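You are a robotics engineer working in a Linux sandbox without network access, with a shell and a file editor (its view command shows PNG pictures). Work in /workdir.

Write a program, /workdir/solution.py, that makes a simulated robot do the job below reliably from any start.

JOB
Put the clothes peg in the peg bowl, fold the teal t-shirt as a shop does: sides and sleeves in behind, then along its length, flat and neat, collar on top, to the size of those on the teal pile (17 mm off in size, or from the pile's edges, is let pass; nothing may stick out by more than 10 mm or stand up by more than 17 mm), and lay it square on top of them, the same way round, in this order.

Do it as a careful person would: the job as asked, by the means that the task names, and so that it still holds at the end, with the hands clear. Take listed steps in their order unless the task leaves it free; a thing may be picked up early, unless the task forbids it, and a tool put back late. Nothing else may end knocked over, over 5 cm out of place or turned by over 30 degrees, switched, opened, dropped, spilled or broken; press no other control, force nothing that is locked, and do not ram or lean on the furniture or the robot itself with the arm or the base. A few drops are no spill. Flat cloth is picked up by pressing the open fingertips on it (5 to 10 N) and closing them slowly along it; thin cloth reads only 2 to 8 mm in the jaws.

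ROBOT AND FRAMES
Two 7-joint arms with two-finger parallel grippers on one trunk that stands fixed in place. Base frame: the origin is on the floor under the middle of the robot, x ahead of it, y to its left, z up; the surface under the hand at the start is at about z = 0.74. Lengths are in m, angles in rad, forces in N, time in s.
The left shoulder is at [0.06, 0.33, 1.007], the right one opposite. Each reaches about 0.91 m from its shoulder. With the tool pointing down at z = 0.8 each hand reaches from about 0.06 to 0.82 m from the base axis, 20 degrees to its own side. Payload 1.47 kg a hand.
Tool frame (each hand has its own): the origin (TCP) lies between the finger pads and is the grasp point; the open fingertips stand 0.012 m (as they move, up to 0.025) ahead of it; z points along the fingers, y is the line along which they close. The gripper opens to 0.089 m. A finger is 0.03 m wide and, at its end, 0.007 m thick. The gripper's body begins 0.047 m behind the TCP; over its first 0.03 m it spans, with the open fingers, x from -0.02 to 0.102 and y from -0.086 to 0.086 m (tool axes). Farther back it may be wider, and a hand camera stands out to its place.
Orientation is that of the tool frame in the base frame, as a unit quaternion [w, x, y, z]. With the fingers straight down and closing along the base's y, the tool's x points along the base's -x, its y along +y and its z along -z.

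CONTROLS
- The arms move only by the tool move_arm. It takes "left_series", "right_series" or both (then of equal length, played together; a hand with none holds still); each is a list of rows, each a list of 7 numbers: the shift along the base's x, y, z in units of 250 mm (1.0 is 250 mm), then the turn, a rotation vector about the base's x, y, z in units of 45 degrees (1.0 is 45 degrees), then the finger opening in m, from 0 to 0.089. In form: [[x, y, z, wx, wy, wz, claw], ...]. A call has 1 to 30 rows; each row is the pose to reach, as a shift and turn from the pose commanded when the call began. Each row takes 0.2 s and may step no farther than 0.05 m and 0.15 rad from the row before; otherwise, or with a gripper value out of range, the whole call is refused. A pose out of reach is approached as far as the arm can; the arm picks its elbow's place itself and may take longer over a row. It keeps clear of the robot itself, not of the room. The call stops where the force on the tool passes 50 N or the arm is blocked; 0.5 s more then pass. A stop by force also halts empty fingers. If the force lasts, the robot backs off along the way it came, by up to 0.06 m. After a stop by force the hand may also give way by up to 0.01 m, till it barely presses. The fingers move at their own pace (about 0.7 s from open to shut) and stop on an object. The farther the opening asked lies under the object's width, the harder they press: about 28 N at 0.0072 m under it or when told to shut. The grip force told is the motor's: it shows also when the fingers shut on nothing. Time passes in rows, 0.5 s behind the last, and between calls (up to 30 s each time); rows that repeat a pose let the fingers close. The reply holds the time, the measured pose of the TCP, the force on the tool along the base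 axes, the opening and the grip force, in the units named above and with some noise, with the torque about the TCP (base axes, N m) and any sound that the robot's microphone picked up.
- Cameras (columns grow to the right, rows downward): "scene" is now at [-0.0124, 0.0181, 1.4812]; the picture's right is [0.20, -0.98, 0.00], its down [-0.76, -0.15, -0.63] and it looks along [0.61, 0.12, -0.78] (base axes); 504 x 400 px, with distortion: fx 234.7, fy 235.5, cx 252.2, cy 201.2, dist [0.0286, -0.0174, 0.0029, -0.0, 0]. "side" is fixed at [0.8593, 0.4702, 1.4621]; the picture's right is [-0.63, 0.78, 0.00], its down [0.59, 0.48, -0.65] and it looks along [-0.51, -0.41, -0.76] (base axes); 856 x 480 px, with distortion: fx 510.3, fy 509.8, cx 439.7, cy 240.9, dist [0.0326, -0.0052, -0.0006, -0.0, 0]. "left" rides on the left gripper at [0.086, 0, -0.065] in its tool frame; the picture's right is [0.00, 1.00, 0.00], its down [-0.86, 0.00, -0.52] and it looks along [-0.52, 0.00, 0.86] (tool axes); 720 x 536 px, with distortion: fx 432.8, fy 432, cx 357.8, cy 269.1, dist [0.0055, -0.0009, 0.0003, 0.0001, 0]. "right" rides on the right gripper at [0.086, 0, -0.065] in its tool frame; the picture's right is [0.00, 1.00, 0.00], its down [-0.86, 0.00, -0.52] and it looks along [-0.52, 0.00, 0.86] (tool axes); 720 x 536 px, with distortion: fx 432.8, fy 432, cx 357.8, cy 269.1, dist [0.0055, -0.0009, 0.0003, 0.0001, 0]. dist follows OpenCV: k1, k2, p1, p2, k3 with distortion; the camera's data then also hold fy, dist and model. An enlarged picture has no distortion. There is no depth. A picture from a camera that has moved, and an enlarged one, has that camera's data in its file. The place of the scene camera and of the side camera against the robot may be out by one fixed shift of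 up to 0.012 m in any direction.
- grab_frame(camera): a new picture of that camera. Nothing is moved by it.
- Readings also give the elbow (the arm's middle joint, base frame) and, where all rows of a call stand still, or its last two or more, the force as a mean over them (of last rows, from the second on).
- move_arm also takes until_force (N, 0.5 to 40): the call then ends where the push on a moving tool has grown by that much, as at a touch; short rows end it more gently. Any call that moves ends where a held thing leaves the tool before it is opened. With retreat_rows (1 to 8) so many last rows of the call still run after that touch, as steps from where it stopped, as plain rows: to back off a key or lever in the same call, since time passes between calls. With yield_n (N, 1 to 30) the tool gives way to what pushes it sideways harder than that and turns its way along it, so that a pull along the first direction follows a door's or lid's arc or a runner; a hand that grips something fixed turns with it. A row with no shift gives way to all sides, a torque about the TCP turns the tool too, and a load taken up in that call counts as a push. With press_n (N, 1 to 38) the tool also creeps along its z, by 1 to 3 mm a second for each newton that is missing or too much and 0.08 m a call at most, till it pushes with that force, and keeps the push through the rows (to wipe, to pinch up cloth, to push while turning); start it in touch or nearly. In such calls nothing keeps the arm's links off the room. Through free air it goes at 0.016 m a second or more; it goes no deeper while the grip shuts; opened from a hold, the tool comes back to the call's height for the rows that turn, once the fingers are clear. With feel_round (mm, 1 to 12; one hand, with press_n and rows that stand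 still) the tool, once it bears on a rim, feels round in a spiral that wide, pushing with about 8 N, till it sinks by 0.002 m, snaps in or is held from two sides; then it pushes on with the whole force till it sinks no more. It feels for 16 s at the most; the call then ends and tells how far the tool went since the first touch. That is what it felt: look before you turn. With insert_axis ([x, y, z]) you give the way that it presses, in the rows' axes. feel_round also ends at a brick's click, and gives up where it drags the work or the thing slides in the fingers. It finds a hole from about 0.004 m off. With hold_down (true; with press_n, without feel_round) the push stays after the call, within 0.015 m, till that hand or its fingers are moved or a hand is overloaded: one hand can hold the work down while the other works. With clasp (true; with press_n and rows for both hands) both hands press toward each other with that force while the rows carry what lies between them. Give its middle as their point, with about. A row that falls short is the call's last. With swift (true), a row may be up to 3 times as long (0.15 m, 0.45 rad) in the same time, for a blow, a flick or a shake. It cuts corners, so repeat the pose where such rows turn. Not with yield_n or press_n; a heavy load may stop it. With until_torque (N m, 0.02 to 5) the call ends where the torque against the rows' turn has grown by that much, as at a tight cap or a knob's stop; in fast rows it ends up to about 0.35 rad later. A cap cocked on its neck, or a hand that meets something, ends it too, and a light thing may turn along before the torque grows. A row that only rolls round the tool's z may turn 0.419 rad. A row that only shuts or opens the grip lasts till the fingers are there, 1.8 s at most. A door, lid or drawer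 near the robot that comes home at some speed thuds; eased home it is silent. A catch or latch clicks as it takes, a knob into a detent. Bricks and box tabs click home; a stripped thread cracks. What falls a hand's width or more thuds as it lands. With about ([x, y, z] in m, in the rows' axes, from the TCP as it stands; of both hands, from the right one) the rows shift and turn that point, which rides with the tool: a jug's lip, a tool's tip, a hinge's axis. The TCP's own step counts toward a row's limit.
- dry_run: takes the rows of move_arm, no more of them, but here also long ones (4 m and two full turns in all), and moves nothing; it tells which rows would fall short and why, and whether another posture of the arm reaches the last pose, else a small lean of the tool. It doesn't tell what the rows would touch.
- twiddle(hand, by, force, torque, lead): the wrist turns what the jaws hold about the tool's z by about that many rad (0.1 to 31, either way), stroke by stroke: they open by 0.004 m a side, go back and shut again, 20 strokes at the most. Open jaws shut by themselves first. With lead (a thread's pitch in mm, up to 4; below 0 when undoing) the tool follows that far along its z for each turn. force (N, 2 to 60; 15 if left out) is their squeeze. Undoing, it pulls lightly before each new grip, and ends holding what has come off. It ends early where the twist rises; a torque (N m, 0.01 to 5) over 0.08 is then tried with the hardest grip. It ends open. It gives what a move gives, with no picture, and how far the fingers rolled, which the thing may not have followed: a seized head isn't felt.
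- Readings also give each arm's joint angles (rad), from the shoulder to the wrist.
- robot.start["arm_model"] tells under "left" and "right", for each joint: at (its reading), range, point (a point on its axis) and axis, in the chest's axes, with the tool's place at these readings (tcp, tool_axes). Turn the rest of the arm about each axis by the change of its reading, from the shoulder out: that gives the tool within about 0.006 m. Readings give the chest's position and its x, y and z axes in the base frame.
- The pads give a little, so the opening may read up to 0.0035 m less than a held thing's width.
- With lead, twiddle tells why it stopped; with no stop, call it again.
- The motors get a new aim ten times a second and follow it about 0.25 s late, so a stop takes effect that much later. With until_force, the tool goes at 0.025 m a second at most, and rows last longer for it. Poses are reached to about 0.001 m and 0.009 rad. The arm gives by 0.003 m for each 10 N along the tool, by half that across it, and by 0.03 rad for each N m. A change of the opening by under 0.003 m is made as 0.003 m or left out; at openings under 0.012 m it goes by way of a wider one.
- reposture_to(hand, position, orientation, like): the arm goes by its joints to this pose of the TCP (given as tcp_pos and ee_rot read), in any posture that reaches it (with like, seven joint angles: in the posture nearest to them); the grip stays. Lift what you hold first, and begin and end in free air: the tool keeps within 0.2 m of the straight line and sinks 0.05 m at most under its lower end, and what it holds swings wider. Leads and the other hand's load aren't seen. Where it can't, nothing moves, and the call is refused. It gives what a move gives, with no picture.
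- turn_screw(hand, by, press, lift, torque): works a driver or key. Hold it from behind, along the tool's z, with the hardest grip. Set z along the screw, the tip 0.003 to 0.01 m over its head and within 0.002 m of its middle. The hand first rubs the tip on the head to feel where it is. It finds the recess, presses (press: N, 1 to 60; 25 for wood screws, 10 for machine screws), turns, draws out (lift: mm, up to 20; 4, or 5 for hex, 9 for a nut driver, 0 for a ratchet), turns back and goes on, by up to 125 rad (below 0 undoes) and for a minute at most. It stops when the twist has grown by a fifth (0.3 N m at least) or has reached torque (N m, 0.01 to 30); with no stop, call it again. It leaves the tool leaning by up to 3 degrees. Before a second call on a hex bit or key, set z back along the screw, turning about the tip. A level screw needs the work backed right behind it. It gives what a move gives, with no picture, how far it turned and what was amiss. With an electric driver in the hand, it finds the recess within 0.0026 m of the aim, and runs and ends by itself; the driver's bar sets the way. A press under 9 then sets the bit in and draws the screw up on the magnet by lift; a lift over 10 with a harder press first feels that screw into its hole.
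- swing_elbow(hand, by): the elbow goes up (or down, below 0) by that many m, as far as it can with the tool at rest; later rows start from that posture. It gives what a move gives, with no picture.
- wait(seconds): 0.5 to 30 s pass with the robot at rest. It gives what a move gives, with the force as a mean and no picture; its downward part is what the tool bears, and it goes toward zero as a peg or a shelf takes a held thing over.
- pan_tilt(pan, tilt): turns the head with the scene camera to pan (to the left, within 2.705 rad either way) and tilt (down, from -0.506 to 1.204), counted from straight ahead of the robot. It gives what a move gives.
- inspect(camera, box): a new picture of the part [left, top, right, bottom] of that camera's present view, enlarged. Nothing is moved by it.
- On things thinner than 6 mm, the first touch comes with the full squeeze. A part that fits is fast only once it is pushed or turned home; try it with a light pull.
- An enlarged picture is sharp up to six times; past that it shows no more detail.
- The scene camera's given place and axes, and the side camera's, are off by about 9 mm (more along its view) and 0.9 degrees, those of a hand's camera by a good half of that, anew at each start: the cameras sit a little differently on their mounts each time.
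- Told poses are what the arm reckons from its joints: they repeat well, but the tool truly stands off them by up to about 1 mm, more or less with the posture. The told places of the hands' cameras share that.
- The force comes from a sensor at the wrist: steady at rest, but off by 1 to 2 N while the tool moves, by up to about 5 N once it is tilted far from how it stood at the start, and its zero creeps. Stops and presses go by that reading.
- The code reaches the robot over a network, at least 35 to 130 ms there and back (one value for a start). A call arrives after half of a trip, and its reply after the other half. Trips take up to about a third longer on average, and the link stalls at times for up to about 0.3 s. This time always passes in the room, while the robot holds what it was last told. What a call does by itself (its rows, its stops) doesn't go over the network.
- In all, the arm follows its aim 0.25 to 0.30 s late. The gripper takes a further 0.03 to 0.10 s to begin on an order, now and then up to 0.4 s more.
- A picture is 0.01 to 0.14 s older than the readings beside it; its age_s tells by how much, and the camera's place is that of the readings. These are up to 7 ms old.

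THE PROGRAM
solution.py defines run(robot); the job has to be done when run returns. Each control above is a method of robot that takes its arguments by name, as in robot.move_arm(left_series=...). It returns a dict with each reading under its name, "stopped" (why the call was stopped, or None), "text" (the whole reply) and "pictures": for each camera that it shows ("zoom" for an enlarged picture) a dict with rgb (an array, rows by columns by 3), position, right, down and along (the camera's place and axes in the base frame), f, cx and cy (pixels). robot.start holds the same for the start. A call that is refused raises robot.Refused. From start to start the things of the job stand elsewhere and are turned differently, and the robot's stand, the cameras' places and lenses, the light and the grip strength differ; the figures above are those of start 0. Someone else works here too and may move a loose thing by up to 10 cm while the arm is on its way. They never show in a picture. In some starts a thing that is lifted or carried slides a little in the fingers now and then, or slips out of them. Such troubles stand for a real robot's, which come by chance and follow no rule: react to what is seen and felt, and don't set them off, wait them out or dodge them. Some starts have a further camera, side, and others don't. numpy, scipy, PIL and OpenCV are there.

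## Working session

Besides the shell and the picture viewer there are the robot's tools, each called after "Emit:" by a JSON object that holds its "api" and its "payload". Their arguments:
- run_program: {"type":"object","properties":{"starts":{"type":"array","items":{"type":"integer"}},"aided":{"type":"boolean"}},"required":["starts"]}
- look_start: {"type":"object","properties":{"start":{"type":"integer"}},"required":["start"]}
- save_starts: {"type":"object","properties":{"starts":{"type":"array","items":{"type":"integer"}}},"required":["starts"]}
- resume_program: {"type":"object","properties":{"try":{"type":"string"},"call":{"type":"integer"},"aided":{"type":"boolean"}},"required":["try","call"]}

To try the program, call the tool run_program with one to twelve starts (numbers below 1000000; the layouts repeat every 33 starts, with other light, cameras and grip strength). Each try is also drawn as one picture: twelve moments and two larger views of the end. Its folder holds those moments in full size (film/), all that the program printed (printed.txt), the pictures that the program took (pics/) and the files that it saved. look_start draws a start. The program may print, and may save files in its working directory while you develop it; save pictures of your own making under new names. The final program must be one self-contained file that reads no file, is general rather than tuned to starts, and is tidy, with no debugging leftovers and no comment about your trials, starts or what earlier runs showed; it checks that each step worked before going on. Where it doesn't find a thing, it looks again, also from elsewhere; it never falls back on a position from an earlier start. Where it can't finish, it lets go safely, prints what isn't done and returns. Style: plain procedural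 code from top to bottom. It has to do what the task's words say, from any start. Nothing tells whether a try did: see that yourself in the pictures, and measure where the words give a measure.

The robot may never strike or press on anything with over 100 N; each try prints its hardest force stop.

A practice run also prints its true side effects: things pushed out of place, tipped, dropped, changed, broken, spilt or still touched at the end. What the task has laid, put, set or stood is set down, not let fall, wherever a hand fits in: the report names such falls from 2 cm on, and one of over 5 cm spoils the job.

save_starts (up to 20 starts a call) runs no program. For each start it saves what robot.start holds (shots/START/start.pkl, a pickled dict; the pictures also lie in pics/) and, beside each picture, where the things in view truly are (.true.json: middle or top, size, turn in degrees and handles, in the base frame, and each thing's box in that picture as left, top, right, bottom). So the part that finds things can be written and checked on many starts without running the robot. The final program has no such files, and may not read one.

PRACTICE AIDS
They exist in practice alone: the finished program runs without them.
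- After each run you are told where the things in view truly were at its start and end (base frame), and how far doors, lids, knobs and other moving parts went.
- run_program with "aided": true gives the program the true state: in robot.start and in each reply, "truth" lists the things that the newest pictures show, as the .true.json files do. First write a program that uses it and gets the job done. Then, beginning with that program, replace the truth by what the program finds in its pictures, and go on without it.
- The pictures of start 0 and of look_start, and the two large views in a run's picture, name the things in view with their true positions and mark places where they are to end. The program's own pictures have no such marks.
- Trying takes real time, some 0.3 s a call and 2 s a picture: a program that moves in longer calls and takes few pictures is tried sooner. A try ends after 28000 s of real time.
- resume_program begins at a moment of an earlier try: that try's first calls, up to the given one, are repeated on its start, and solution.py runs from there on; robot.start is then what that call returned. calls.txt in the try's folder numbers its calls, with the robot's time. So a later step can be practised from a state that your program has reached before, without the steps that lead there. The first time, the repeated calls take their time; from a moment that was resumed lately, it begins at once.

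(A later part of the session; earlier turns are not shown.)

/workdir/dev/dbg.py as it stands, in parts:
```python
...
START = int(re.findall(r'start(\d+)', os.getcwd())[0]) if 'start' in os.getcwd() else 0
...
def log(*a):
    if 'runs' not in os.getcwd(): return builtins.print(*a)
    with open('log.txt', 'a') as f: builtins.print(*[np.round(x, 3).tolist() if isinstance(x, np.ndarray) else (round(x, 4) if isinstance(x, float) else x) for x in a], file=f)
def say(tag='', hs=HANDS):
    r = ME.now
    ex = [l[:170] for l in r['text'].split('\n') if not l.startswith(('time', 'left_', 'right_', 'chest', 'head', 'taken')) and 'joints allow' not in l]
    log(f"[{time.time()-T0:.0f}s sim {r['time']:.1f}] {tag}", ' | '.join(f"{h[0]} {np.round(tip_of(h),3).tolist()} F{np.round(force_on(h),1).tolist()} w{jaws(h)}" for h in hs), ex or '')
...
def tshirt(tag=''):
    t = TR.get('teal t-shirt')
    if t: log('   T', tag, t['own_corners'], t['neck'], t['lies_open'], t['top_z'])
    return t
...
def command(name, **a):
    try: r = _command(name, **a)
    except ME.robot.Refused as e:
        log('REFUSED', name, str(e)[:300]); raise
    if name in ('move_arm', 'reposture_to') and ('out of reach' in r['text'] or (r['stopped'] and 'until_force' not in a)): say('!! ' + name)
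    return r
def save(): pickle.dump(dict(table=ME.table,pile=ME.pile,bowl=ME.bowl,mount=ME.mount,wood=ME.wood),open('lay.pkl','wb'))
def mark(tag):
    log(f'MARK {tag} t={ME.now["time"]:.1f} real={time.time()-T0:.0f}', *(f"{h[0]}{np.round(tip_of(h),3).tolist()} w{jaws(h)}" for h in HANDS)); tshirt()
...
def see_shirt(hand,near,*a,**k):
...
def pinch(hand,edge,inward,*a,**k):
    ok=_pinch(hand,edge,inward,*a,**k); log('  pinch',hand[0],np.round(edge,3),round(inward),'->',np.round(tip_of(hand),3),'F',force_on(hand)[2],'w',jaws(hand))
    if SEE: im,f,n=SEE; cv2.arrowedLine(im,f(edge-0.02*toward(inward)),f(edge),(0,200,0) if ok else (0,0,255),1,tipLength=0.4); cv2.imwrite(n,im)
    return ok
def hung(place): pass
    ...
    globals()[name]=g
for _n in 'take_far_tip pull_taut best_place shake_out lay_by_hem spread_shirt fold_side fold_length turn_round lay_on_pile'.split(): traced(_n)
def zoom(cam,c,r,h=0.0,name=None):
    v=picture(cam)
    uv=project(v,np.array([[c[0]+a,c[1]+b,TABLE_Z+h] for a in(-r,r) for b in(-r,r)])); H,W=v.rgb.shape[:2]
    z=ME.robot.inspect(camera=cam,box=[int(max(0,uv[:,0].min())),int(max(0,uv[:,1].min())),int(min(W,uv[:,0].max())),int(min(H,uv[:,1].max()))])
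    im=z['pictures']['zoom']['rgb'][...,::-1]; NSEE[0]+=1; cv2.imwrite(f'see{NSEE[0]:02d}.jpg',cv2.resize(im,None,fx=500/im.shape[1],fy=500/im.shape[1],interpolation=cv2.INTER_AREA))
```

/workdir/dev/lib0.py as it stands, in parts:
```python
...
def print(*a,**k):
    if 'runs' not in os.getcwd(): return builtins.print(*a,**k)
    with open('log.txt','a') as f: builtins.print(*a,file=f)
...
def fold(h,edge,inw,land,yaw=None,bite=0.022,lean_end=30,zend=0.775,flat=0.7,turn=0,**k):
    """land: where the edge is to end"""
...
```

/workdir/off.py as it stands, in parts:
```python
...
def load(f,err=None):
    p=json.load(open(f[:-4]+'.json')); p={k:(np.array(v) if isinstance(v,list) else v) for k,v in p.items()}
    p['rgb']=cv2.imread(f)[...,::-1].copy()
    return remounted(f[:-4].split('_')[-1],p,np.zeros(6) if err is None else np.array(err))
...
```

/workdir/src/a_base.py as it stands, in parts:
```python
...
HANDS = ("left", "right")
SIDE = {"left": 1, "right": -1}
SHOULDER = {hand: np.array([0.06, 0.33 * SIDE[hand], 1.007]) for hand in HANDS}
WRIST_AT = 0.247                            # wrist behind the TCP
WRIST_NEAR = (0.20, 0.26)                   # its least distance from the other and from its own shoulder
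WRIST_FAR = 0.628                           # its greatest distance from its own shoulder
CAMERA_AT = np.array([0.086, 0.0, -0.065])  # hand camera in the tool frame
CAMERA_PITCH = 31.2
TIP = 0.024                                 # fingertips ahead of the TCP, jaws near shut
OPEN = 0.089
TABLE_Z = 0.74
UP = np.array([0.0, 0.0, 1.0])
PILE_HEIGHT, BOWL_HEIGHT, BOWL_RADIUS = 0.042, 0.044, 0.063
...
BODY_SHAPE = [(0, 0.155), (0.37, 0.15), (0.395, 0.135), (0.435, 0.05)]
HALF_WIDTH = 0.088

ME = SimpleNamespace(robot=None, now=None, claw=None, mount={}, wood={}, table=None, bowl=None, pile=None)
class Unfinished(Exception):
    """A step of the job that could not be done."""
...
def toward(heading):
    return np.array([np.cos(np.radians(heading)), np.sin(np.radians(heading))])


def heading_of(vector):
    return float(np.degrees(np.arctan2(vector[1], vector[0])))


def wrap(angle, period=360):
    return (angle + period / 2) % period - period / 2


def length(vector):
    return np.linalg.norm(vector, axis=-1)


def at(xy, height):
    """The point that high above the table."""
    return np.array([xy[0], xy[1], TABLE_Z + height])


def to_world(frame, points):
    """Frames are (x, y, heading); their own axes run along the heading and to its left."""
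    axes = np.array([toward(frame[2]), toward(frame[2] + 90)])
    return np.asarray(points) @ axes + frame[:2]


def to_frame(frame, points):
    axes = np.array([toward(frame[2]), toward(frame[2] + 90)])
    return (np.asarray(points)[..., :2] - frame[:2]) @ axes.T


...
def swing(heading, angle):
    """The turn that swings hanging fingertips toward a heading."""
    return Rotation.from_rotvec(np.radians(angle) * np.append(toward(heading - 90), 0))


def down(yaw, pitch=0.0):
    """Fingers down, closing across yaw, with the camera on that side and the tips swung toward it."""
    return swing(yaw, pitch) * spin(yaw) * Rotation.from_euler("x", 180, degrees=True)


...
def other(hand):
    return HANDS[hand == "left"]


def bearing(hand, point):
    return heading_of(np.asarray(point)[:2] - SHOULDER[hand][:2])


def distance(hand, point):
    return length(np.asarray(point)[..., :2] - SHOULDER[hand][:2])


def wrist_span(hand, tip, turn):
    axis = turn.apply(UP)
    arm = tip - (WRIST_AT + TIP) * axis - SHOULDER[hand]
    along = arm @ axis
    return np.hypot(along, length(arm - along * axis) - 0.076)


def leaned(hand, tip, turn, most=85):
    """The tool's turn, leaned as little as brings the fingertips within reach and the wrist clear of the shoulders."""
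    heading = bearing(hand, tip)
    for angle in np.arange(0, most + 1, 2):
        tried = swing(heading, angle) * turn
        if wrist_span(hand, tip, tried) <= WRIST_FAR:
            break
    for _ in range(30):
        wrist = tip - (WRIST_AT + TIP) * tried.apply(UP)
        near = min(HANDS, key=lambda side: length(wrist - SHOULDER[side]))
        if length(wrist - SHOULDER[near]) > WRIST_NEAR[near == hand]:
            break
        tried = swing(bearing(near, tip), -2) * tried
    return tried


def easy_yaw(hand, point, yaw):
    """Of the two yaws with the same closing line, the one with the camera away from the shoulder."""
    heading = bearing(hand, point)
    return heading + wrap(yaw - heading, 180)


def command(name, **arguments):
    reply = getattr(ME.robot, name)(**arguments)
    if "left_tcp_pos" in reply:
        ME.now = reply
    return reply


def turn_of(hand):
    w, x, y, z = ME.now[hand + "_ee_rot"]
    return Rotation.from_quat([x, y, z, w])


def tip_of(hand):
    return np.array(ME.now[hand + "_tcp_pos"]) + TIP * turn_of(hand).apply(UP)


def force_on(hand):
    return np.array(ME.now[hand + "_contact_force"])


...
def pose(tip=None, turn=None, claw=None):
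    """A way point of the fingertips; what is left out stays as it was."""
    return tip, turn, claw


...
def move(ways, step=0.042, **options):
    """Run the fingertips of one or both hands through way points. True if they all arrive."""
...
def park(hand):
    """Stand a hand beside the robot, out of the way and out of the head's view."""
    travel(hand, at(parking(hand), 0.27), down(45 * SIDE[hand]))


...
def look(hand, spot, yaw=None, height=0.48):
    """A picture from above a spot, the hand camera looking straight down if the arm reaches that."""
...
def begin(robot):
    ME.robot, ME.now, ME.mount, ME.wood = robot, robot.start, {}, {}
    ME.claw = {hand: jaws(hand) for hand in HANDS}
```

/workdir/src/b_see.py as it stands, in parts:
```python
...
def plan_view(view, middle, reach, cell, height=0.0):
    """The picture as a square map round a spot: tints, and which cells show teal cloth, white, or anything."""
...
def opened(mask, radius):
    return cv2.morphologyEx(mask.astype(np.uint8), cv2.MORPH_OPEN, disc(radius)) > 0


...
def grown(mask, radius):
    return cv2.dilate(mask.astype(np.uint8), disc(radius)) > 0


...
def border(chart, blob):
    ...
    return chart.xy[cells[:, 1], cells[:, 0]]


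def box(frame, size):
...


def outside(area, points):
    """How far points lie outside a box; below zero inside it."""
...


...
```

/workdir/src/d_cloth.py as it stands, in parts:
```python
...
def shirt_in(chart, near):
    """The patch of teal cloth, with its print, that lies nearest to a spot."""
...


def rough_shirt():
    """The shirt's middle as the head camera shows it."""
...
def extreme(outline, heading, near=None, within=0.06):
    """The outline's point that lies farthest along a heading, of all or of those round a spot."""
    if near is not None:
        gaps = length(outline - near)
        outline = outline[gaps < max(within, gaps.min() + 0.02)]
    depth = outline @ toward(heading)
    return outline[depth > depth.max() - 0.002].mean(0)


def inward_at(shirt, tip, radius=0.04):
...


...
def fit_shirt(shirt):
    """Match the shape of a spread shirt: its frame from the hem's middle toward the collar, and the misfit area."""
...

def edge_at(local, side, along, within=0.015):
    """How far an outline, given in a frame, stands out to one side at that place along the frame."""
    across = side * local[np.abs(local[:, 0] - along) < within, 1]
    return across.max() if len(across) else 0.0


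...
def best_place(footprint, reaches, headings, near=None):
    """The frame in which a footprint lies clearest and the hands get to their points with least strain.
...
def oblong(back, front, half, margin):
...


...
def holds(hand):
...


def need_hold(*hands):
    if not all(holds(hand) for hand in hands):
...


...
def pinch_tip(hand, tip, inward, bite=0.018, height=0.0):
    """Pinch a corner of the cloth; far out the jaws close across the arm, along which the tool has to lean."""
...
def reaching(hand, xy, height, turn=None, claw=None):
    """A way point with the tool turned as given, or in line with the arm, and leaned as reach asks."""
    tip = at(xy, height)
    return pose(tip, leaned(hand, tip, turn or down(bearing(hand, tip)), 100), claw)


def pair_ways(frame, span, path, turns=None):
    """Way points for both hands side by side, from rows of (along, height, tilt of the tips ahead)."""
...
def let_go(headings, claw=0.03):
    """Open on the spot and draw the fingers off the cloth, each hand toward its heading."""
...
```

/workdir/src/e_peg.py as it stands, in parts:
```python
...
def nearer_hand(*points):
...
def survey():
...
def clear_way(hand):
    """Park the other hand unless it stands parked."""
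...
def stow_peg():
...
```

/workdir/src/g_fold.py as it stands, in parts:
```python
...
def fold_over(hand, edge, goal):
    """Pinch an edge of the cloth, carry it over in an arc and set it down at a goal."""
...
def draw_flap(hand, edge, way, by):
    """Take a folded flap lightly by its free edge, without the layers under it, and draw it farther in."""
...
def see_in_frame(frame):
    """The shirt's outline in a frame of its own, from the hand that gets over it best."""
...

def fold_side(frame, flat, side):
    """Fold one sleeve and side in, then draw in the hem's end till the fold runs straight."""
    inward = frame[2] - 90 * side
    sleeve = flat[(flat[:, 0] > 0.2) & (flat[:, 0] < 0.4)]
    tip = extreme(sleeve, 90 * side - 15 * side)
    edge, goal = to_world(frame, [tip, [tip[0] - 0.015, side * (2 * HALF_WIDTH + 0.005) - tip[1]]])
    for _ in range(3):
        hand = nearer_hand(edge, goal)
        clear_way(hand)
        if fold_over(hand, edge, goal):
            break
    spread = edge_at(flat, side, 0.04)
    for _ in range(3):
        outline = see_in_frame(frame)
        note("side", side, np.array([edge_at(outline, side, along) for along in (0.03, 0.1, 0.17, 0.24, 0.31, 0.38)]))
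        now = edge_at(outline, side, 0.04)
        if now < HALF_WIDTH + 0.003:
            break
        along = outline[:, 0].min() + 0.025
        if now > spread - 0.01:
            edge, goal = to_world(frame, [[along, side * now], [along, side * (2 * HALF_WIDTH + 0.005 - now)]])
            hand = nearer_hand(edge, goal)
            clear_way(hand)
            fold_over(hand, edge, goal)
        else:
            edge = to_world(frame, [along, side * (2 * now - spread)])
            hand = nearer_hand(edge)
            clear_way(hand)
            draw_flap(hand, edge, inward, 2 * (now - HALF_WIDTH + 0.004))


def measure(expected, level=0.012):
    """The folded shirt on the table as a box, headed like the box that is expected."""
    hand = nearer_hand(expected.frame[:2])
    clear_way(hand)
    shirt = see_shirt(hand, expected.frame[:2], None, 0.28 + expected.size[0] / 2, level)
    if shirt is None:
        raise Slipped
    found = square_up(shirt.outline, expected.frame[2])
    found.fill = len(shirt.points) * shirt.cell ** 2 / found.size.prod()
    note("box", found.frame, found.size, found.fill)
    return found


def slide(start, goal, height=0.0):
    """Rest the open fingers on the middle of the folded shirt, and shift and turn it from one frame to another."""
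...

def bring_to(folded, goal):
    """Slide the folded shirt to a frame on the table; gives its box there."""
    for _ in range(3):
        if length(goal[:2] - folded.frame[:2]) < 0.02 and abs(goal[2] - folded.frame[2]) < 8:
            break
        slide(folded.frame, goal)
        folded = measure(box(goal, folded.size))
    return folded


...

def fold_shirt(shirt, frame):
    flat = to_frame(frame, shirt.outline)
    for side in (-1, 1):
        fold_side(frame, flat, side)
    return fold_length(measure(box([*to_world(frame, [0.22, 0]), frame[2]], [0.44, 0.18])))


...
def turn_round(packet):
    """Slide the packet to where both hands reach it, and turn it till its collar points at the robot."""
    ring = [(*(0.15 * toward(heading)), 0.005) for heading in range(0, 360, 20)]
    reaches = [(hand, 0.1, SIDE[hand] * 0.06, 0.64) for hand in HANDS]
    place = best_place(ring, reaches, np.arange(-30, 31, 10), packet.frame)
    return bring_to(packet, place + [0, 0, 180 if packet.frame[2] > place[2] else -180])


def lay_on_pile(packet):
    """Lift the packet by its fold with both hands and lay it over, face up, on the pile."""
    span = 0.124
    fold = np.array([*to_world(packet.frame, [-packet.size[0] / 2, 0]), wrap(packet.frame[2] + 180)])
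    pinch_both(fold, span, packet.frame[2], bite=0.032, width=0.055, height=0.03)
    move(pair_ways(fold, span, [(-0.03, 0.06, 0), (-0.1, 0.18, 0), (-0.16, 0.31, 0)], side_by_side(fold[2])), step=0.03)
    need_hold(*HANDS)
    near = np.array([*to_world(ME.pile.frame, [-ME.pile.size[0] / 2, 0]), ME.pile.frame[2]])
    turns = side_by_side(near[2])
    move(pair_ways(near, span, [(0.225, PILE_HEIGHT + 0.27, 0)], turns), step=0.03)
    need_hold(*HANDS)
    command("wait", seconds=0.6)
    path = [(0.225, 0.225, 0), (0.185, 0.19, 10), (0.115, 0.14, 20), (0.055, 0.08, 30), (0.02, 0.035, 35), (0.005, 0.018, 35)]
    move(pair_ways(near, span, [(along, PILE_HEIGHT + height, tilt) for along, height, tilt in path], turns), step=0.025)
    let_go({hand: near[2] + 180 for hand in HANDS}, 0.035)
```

View /workdir/v/a.png

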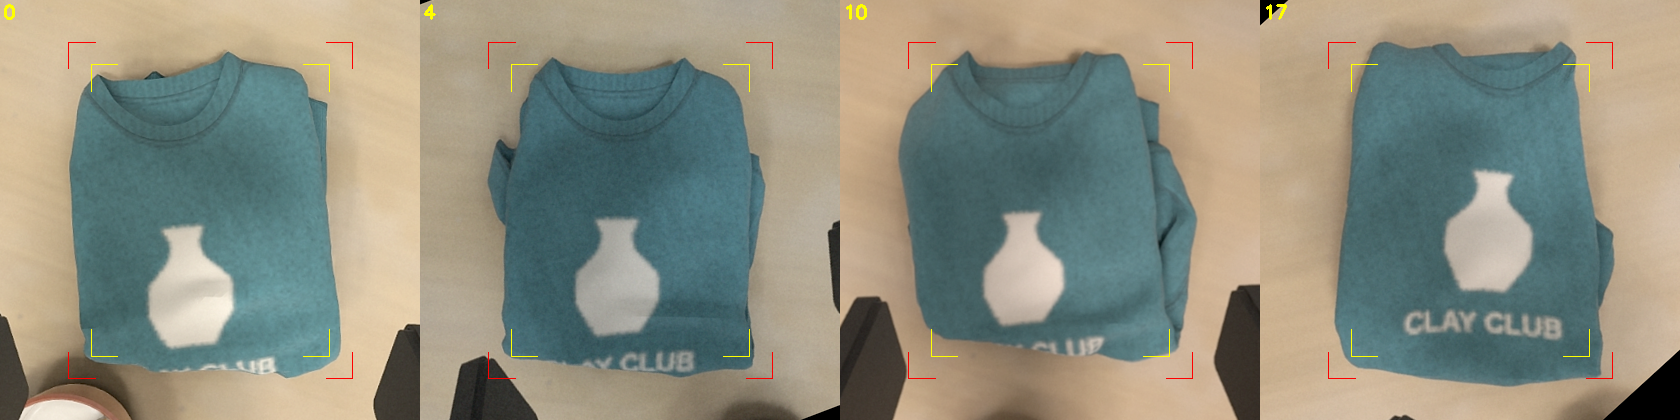

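```bash
cd /workdir
python3 - <<'E'
s=open('src/a_base.py').read()
a=s.index('def wrist_span'); b=s.index('def easy_yaw')
s=s[:a]+'''def wrist_span(hand, tip, turn):
    """How far the arm has to stretch from shoulder to wrist, for one turn of the tool or many."""
    axis = turn.apply(UP)
    arm = tip - (WRIST_AT + TIP) * axis - SHOULDER[hand]
    along = np.sum(arm * axis, -1)
    return np.hypot(along, length(arm - along[..., None] * axis) - 0.076)


def headroom(points):
    """How high points are above the table, or above the pile or the bowl where these stand."""
    taken = False if ME.pile is None else (outside(ME.pile, points) < 0.03) | (length(points[..., :2] - ME.bowl) < 0.085)
    return points[..., 2] - TABLE_Z - BOWL_HEIGHT * taken


def leaned(hand, tip, turn):
    """The tool's turn, leaned as little as lets the arm reach there with wrist and gripper clear of everything."""
    angles, offsets = np.radians(np.mgrid[0:101:2, 0:360:15].reshape(2, -1))
    across = np.radians(bearing(hand, tip) - 90) + offsets
    turns = Rotation.from_rotvec(angles[:, None] * np.column_stack([np.cos(across), np.sin(across), 0 * across])) * turn
    wrists = tip - (WRIST_AT + TIP) * turns.apply(UP)
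    faults = [wrist_span(hand, tip, turns) - WRIST_FAR]
    faults += [2 * (WRIST_NEAR[side == hand] - length(wrists - SHOULDER[side])) for side in HANDS]
    faults += [3 * (0.008 - headroom(tip + turns.apply(corner))) for corner in GRIPPER_CORNERS]
    cost = 60 * np.maximum(faults, 0).sum(0) + angles * (1 + 0.5 * np.abs(np.sin(offsets)))
    return turns[int(cost.argmin())]


'''+s[b:]
s=s.replace("CAMERA_AT = np","GRIPPER_CORNERS = [(x, y * side, -0.075) for x, y in ((-0.025, 0.055), (0.105, 0.03)) for side in (1, -1)]\nCAMERA_AT = np")
s=s.replace("ME.robot, ME.now, ME.mount, ME.wood = robot, robot.start, {}, {}","ME.robot, ME.now, ME.mount, ME.wood, ME.pile = robot, robot.start, {}, {}, None")
s=s.replace("HALF_WIDTH = 0.088","HALF_WIDTH, HEM_HALF_WIDTH = 0.087, 0.076")
open('src/a_base.py','w').write(s)

s=open('src/d_cloth.py').read()
s=s.replace("down(bearing(hand, tip)), 100), claw)","down(bearing(hand, tip))), claw)")
s=s.replace("    return outline[depth > depth.max() - 0.002].mean(0)","    return outline[(depth > depth.max() - 0.002) & (length(outline - outline[depth.argmax()]) < 0.02)].mean(0)")
s=s.replace('''def edge_at(''','''def true_axis(shirt, frame):
    """The frame of a flat shirt, set to run from midway between its sides at the hem to the middle of its collar."""
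    local = to_frame(frame, shirt.outline)
    hem = np.mean([edge_at(local, 1, along) - edge_at(local, -1, along) for along in (0.04, 0.07, 0.1)]) / 2
    across = np.arange(-0.14, 0.14, 0.002)
    top = np.array([edge_at(local[:, ::-1], 1, spot, 0.002) for spot in across])
    fits = []
    for middle in np.arange(-0.05, 0.05, 0.001):
        near = np.abs(across - middle) < 0.085
        rest = top[near] - np.interp(np.abs(across[near] - middle), *NECK_SHAPE)
        line = np.polyfit(across[near] - middle, rest, 1)
        fits.append((np.abs(rest - np.polyval(line, across[near] - middle)).mean(), line[1], middle))
    misfit, *neck = min(fits)
    turn = heading_of(neck - np.array([0.07, hem]))
    start = np.array([*to_world(frame, [0.07, hem]), frame[2] + turn])
    local = to_frame(start, shirt.outline)
    hem_edge = np.median(local[(local[:, 0] < 0) & (np.abs(local[:, 1]) < 0.1), 0])
    note("neck", np.array(neck), misfit, turn)
    return np.array([*to_world(start, [hem_edge, 0]), start[2]])


def edge_at(''')
open('src/d_cloth.py','w').write(s)
s=open('src/a_base.py').read()
s=s.replace("HALF_WIDTH, HEM","NECK_SHAPE = (0, 0.03, 0.05, 0.062, 0.09), (-0.009, -0.007, 0, -0.012, -0.026)  # its top edge, from the middle out\nHALF_WIDTH, HEM")
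open('src/a_base.py','w').write(s)
E
cat > src/f_unfold.py <<'E'


# ---------------------------------------------------------------- spreading the shirt

def find_shirt():
    """Look for the shirt wherever it lies, and map it from above."""
    for _ in range(3):
        middle = rough_shirt()
        shirt = see_shirt("left" if distance("left", middle) < 0.8 else nearer_hand(middle), middle)
        if shirt is not None:
            return shirt
    raise Unfinished("the shirt was not found")


def face_of(shirt, frame):
    """1 for a spread shirt that shows the print on its chest, -1 for one that lies on its face."""
    chest = outside(box([*to_world(frame, [0.18, 0]), frame[2]], [0.14, 0.2]), shirt.xy) < 0
    return 1 if opened(shirt.white & chest & ~grown(~shirt.cloth, 6), 1).sum() * shirt.cell ** 2 > 0.0004 else -1


def take_tips(shirt, tips, along=False):
    """Pinch a tip of the shirt with each hand; with along, the jaws close along the edge between the two.

    Gives each hand's yaw as counted from the direction in which the pair faces.
    """
    facing, yaws = heading_of(tips["left"] - tips["right"]) - 90, {}
    order = sorted(HANDS, key=lambda hand: -tips[hand][0])
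    clear_way(order[0])
    for hand in order:
        tip, inward = tips[hand], inward_at(shirt, tips[hand], 0.035)
        yaws[hand] = wrap(bearing(hand, tip) - facing, 180) if distance(hand, tip) > 0.7 else 0
        yaw = facing + yaws[hand]
        for bite in (0.02, 0.028):
            if along:
                pinch(hand, tip + 0.011 * np.cos(np.radians(inward - yaw)) * toward(yaw), yaw - 90 * SIDE[hand], bite,
                      turn=down(yaw))
            else:
                pinch_tip(hand, tip, inward, bite, 0.01)
            if holds(hand):
                break
            let_go({hand: inward + 180})
        need_hold(hand)
    return yaws


def pull_taut(frame, spans, turns, hang):
    """Draw the hands apart till the cloth between them pulls; gives the span at which it just does."""
    pulls = []
    for span in spans:
        move(pair_ways(frame, span, hang, turns))
        pulls.append((force_on("right") - force_on("left"))[:2] @ toward(frame[2] + 90))
        if pulls[-1] > np.median(pulls[:-1] or pulls) + 1.3:
            return span - 0.005
    return spans[-1]


def lay_down(place, spans, depth, turns=None, drag=0.0):
    """Hang the shirt from both hands, lay it toward the robot and let go, the hands either side of a place."""
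    hang = [(0.6 * depth, depth + 0.05, 20)]
    move({hand: [reaching(hand, tip_of(hand), 0.2, turn_of(hand))] for hand in HANDS})
    move(pair_ways(place, spans[0], [(0.5 * depth, 0.8 * depth, 10)] + hang, turns))
    need_hold(*HANDS)
    span = pull_taut(place, spans, turns, hang)
    move(pair_ways(place, span, [(depth + drag - 0.01, depth + 0.03, 30)], turns), step=0.03)
    command("wait", seconds=0.6)
    hung(place)
    path = [(depth + 0.8 * drag - 0.025, depth - 0.01, 30), (0.8 * depth + 0.3 * drag, 0.82 * depth, 30),
            (0.49 * depth, 0.47 * depth, 30), (0.10, 0.08, 35), (0.04, 0.025, 35), (0, 0.008, 35)]
    move(pair_ways(place, span, path, turns), step=0.035)
    need_hold(*HANDS)
    let_go({hand: place[2] + 140 * SIDE[hand] for hand in HANDS})


def lay_place(footprint, half, depth, pinches, headings):
    """Where to lay the shirt down, given the places at which the hands are to pinch it next."""
    reaches = [(hand, along, SIDE[hand] * half, easy) for hand in HANDS for along, easy in ((0, 0.68), (depth, 0.83))]
    return best_place(footprint, reaches + [(*point, 0.68) for point in pinches], headings)


def flat_place():
    sleeves = [(along, side * across, 0.0) for side in (1, -1) for along, across in ((0.33, 0.22), (0.24, 0.195), (0.39, 0.2))]
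    return lay_place(oblong(0, 0.44, 0.16, 0.018) + sleeves, 0.145, 0.45, [], np.arange(-40, 41, 5))


def string_out(shirt, heading):
    """Lift the heap by the tip that lies toward a heading, and trail it along the table; gives that lane."""
    tip = extreme(shirt.outline, heading)
    hand = "left" if distance("left", tip) < 0.84 else nearer_hand(tip)
    clear_way(hand)
    pinch_tip(hand, tip, inward_at(shirt, tip), 0.022, 0.012)
    need_hold(hand)
    reaches = [("left", 0, 0, 0.6), (hand, 0, 0, 0.72), (hand, 0.48, 0, 0.7), ("right", 0.48, 0, 0.6)]
    lane = best_place(oblong(-0.02, 0.4, 0.09, 0.02) + oblong(0.4, 0.5, 0.03, 0.04), reaches, np.arange(-135, -44, 15))
    move({hand: [pose(tip_of(hand) + 0.1 * UP), reaching(hand, shirt.points.mean(0), 0.35),
                 reaching(hand, shirt.points.mean(0), 0.55), reaching(hand, to_world(lane, [-0.03, 0]), 0.56)]})
    need_hold(hand)
    move({hand: [reaching(hand, to_world(lane, [along, 0]), height)
                 for along, height in ((-0.01, 0.5), (0.1, 0.39), (0.3, 0.18), (0.43, 0.05), (0.48, 0.012))]}, step=0.035)
    let_go({hand: lane[2]})
    return lane


def lay_by_ends(shirt, tips):
    """Lay the shirt down by two far ends; where these are its sleeves, its hem comes to lie free at the far side."""
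    take_tips(shirt, tips)
    place = lay_place(oblong(0.03, 0.31, 0.165, 0.025) + oblong(0.01, 0.08, 0.25, 0.01), 0.22, 0.32,
                      [(hand, 0.3, 0.15 * SIDE[hand]) for hand in HANDS], np.arange(-50, 51, 10))
    lay_down(place, np.arange(0.36, 0.53, 0.015), 0.32)
    return place


def lay_by_side(shirt, tips, side):
    """Lay the shirt down by a sleeve and the corner of the hem below it; side tells on which side the sleeve is."""
    take_tips(shirt, tips)
    hand = HANDS[side < 0]
    place = lay_place(oblong(0, 0.34, 0.2, 0.02) + [(0.3, -0.25 * side, 0.03)], 0.165, 0.4,
                      [(hand, 0, -0.165 * side), (other(hand), 0.3, -0.24 * side)], -side * np.arange(5, 46, 5))
    lay_down(place, np.arange(0.25, 0.4, 0.015), 0.4)


def lay_by_hem(shirt, tips, place):
    yaws = take_tips(shirt, tips, along=True)
    lay_down(place, np.arange(0.24, 0.315, 0.01), 0.45, {hand: down(place[2] + yaws[hand]) for hand in HANDS}, DRAG)


def useful_pair(shirt, frame, face):
    """Two tips of a spread shirt that the hands reach uncrossed and that bring it nearest to lying on its face."""
    hem, sleeve = {}, {}
    for hand in HANDS:
        side = -face * SIDE[hand]
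        hem[hand] = extreme(shirt.outline, frame[2] + 135 * side, to_world(frame, [0, 0.155 * side]), 0.08)
        sleeve[hand] = extreme(shirt.outline, frame[2] + 85 * side, to_world(frame, [0.33, 0.24 * side]), 0.1)
    for name, left, right in (("hem", hem, hem), ("left side", sleeve, hem), ("right side", hem, sleeve)):
        tips = {"left": left["left"], "right": right["right"]}
        if abs(wrap(heading_of(tips["left"] - tips["right"]) - 90)) < 78 \
                and all(distance(hand, tips[hand]) < 0.86 for hand in HANDS):
            return name, tips
    return None, None


def spread_shirt():
    """Work on the shirt till it lies flat on its face, hem toward the robot; gives its map and frame."""
    place, lane, ends, lays, heaps = flat_place(), None, None, 0, 0
    for _ in range(7):
        shirt = find_shirt()
        frame, misfit = fit_shirt(shirt)
        face = face_of(shirt, frame)
        pair, tips = useful_pair(shirt, frame, face) if misfit < 0.036 else (None, None)
        note("spread", frame, misfit, face, pair, lays)
        if lays >= LAYS and misfit < 0.003 * lays and face < 0 and abs(wrap(frame[2] - place[2])) < 15:
            return shirt, true_axis(shirt, frame)
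        strung, laid, lane, ends = lane, ends, None, None
        lays = lays + 1 if pair == "hem" else 0
        try:
            if strung is not None:
                ends = lay_by_ends(shirt, {hand: extreme(shirt.outline, strung[2] + 90 + 90 * SIDE[hand]) for hand in HANDS})
            elif pair == "hem":
                lay_by_hem(shirt, tips, place)
            elif pair is not None:
                lay_by_side(shirt, tips, 1 if pair == "left side" else -1)
            elif laid is not None:
                deep = extreme(shirt.outline, laid[2])
                side = 1 if to_frame(laid, deep)[1] > 0 else -1
                end = extreme(shirt.outline, laid[2] + 110 * side)
                lay_by_side(shirt, dict(zip(HANDS, (end, deep)[::side])), -side)
            else:
                lane, heaps = string_out(shirt, -40 + 137 * heaps), heaps + 1
        except Slipped:
            lays = 0
            set_down(place)
    raise Unfinished("the shirt could not be spread flat")


def set_down(place):
    """Lower whatever cloth the hands still hold onto free table, and let go."""
    for hand in HANDS:
        if not holds(hand):
            move({hand: [reaching(hand, tip_of(hand), max(tip_of(hand)[2] - TABLE_Z, 0.12), turn_of(hand), OPEN)]})
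            park(hand)
    holders = [hand for hand in HANDS if holds(hand)]
    if holders:
        if max(tip_of(hand)[2] for hand in holders) > TABLE_Z + 0.06:
            for along, height in ((0.3, 0.5), (0.25, 0.3), (0.08, 0.03)):
                ways = pair_ways(place, 0.2, [(along, height, 0)])
                move({hand: ways[hand] for hand in holders})
        let_go({hand: place[2] + 140 * SIDE[hand] for hand in holders})
E
python3 - <<'E'
s=open('/workdir/src/g_fold.py').read()
a=s.index('def fold_side'); b=s.index('def measure')
s=s[:a]+'''def fold_side(frame, flat, side):
    """Fold one sleeve and side in, then draw in the hem's end till the fold runs straight."""
    inward = frame[2] - 90 * side
    sleeve = flat[(flat[:, 0] > 0.24) & (flat[:, 0] < SLEEVE_TOP)]
    tip = extreme(sleeve, 90 * side)
    edge, goal = to_world(frame, [tip, [tip[0] + SHIFT, side * (2 * HALF_WIDTH + 0.003) - tip[1]]])
    for _ in range(3):
        hand = nearer_hand(edge, goal)
        clear_way(hand)
        if fold_over(hand, edge, goal):
            break
    spread, free = edge_at(flat, side, 0.04), None
    for _ in range(3):
        outline = see_in_frame(frame)
        note("side", side, tip, np.array([edge_at(outline, side, along) for along in (0.03, 0.1, 0.17, 0.24, 0.31, 0.38)]))
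        now = edge_at(outline, side, 0.04)
        if now < HEM_HALF_WIDTH + 0.009:
            break
        if now > spread - 0.01:
            edge, goal = to_world(frame, [[HEM_AT, side * now], [HEM_AT, side * (2 * HEM_HALF_WIDTH + 0.012 - now)]])
            hand = nearer_hand(edge, goal)
            clear_way(hand)
            fold_over(hand, edge, goal)
        else:
            edge = to_world(frame, [HEM_AT, side * (2 * now - spread + 0.004)])
            hand = nearer_hand(edge)
            clear_way(hand)
            draw_flap(hand, edge, inward, 2 * (now - HEM_HALF_WIDTH))


'''+s[b:]
a=s.index('def bring_to'); b=s.index('def fold_shirt')
s=s[:a]+'''def bring_to(folded, goal, slides):
    """Slide the folded shirt to a frame on the table; gives its box there."""
    for _ in range(slides):
        if length(goal[:2] - folded.frame[:2]) < 0.025 and abs(goal[2] - folded.frame[2]) < 12:
            break
        slide(folded.frame, goal)
        folded = measure(box(goal, folded.size))
    return folded


def side_by_side(heading, across=None):
    """Turns for two hands that work close together: jaws closing along a heading, wrists leaning apart.

    Their cameras face outward, but for a hand that reaches far across and so has to lean low.
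    """
    return {hand: down(heading - 90 * SIDE[hand], 28) if hand == across else down(heading + 90 * SIDE[hand], -15)
            for hand in HANDS}


def pinch_both(frame, span, inward, turns, **grip):
    """Pinch an end of the folded shirt with both hands, either side of a frame's origin."""
    clear_way("right")
    for hand in HANDS[::-1]:
        pinch(hand, to_world(frame, [0, SIDE[hand] * span / 2]), inward, press=7, turn=turns[hand], **grip)
        need_hold(hand)


def fold_length(strip):
    """Carry the hem over to the collar with both hands; gives the packet's box, headed toward the collar."""
    half, span = strip.size[0] / 2, 0.1
    reaches = [(hand, along, SIDE[hand] * 0.05, easy) for hand in HANDS for along, easy in ((-half, 0.66), (half - 0.04, 0.76))]
    strip = bring_to(strip, best_place(oblong(-half, half, 0.1, 0.02), reaches, [strip.frame[2]], strip.frame), 1)
    hem = np.array([*to_world(strip.frame, [-strip.size[0] / 2, 0]), strip.frame[2]])
    end = strip.size[0] - SHORT
    far = max(HANDS, key=lambda hand: distance(hand, to_world(hem, [end, 0])))
    turns = side_by_side(hem[2], far if distance(far, to_world(hem, [end, 0.05 * SIDE[far]])) > 0.76 else None)
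    pinch_both(hem, span, hem[2], turns, bite=0.028, width=0.05, height=0.012)
    arc = [(0.02 + (end - 0.02) * (part + (1 - np.cos(np.pi * part)) / 2) / 2,
            0.275 * end * np.sin(np.pi * part) + 0.035 * part, -20 * part) for part in np.arange(1, 9) / 8]
    move(pair_ways(hem, span, arc, turns), step=0.03)
    need_hold(*HANDS)
    let_go({hand: hem[2] for hand in HANDS}, 0.035)
    return measure(box([*to_world(hem, [0.75 * strip.size[0], 0]), hem[2]], [0.22, 0.18]), 0.018)


'''+s[b:]
s=s.replace("else -180])\n","else -180], 3)\n")
s=s.replace("pinch_both(fold, span, packet.frame[2], bite=0.032,","pinch_both(fold, span, packet.frame[2], side_by_side(fold[2]), bite=BITE,")
open('/workdir/src/g_fold.py','w').write(s)
s=open('/workdir/dev/dbg.py').read()
s=s.replace("'take_far_tip pull_taut best_place shake_out lay_by_hem spread_shirt","'pull_taut best_place string_out lay_by_ends lay_by_side lay_by_hem spread_shirt")
s=s.replace("'!! ' + name)","'!! ' + name+' '+str(r['stopped'])[:60])").replace("l[:170] for l","l[:110] for l")
s+='''
def guarded(f):
    import traceback
    def run(robot):
        try: f(robot)
        except Exception: log('CRASH',traceback.format_exc()[-700:])
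    return run
def finish():
    h=nearer_hand(ME.pile.frame[:2]); clear_way(h); look(h,ME.pile.frame[:2],None,0.42); park(h); zoom('scene',ME.pile.frame[:2],0.15,0.05); mark('end'); log('pile',ME.pile.frame,ME.pile.size)
    pickle.dump(dict(pile=ME.pile),open('end.pkl','wb'))
'''
open('/workdir/dev/dbg.py','w').write(s)
E
cat > dev/x7.py <<'E'
V=START//33
DRAG=(0,0.04,0)[V%3]; LAYS=(1,1,2)[V%3]; SHIFT=(0.015,0.0,0.015)[V%3]; SLEEVE_TOP=(0.4,0.31,0.31)[V%3]; HEM_AT=(0.03,0.05,0.07)[V%3]; SHORT=(0.01,0.01,0.02)[V%3]; BITE=(0.032,0.032,0.024)[V%3]
@guarded
def run(robot):
    begin(robot); survey(); stow_peg(); save(); mark('peg')
    shirt,frame=spread_shirt(); tshirt()
    packet=turn_round(fold_shirt(shirt,frame)); tshirt()
    lay_on_pile(packet); finish()
E
dev/b.sh dev/x7.py; cat > t6.py <<'E'
from off import *
import time
def note(*a): print(*a)
ims=[]
for s,k in ((0,11),(4,8),(10,9),(17,10),(3,5),(7,8)):
    d=f'runs/047_start{s}'; lay=pickle.load(open(d+'/lay.pkl','rb')); ME.pile=lay['pile']; ME.wood=lay['wood']; ME.table=lay['table']; ME.bowl=lay['bowl']
    print(s,flat_place())
print(leaned('right',at([0.35,0.36],0.008),swing(-20,35)*down(-20)).apply(UP))
t=time.time(); print(leaned('right',at([0.8,0.1],0.035),side_by_side(-14,'right')['right']).apply(UP),time.time()-t)
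v=load('runs/023_start58/pics/099_left.png'); ME.pile=box([0,-1,0],[.1,.1]); near=v.place[:2]; ch=plan_view(v,near,0.6,0.0015,0.004); ch.cloth=shirt_in(ch,near); ch.outline=border(ch,ch.cloth); ch.points=ch.xy[ch.cloth]
fr,m=fit_shirt(ch); print(fr,true_axis(ch,fr),face_of(ch,fr),useful_pair(ch,fr,-1))
E
python3 t6.py
```

```text
0 [  0.46   0.31 -15.  ]
4 [  0.39   0.4  -20.  ]
10 [  0.42   0.31 -15.  ]
17 [  0.39   0.44 -25.  ]
3 [  0.36   0.47 -20.  ]
7 [  0.36   0.45 -15.  ]
[ 0.33221551  0.07620043 -0.94012039]
[ 0.44111634  0.54427201 -0.71357155] 0.0024635791778564453Traceback (most recent call last):
  File "/workdir/t6.py", line 11, in <module>
    fr,m=fit_shirt(ch); print(fr,true_axis(ch,fr),face_of(ch,fr),useful_pair(ch,fr,-1))
                                 ~~~~~~~~~^^^^^^^
  File "/workdir/src/d_cloth.py", line 117, in true_axis
    note("neck", np.array(neck), misfit, turn)
    ^^^^
NameError: name 'note' is not defined. Did you mean: 'None'?
```

```bash
cd /workdir; ls; wc -l src/* dev/*.py
```

```text
__pycache__
dev
fin.py
last.sh
lays.pkl
lays.py
mont.py
off.py
pics
runs
sees.py
shots
show.py
solution.py
src
start0
t1.py
t2.py
t3.py
t4.py
t5.py
t6.py
top.py
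tv.py
v
  293 src/a_base.py
  149 src/b_see.py
   44 src/c_calib.py
  227 src/d_cloth.py
  194 src/e_peg.py
  186 src/f_unfold.py
  176 src/g_fold.py
   90 dev/dbg.py
   15 dev/e1.py
   17 dev/e2.py
    6 dev/e3.py
   13 dev/e4.py
   24 dev/e5.py
   13 dev/e6.py
   17 dev/lay.py
  173 dev/lib0.py
   17 dev/x1.py
   13 dev/x2.py
   31 dev/x3.py
    6 dev/x4.py
   31 dev/x5.py
   10 dev/x6.py
    8 dev/x7.py
 1753 total
```

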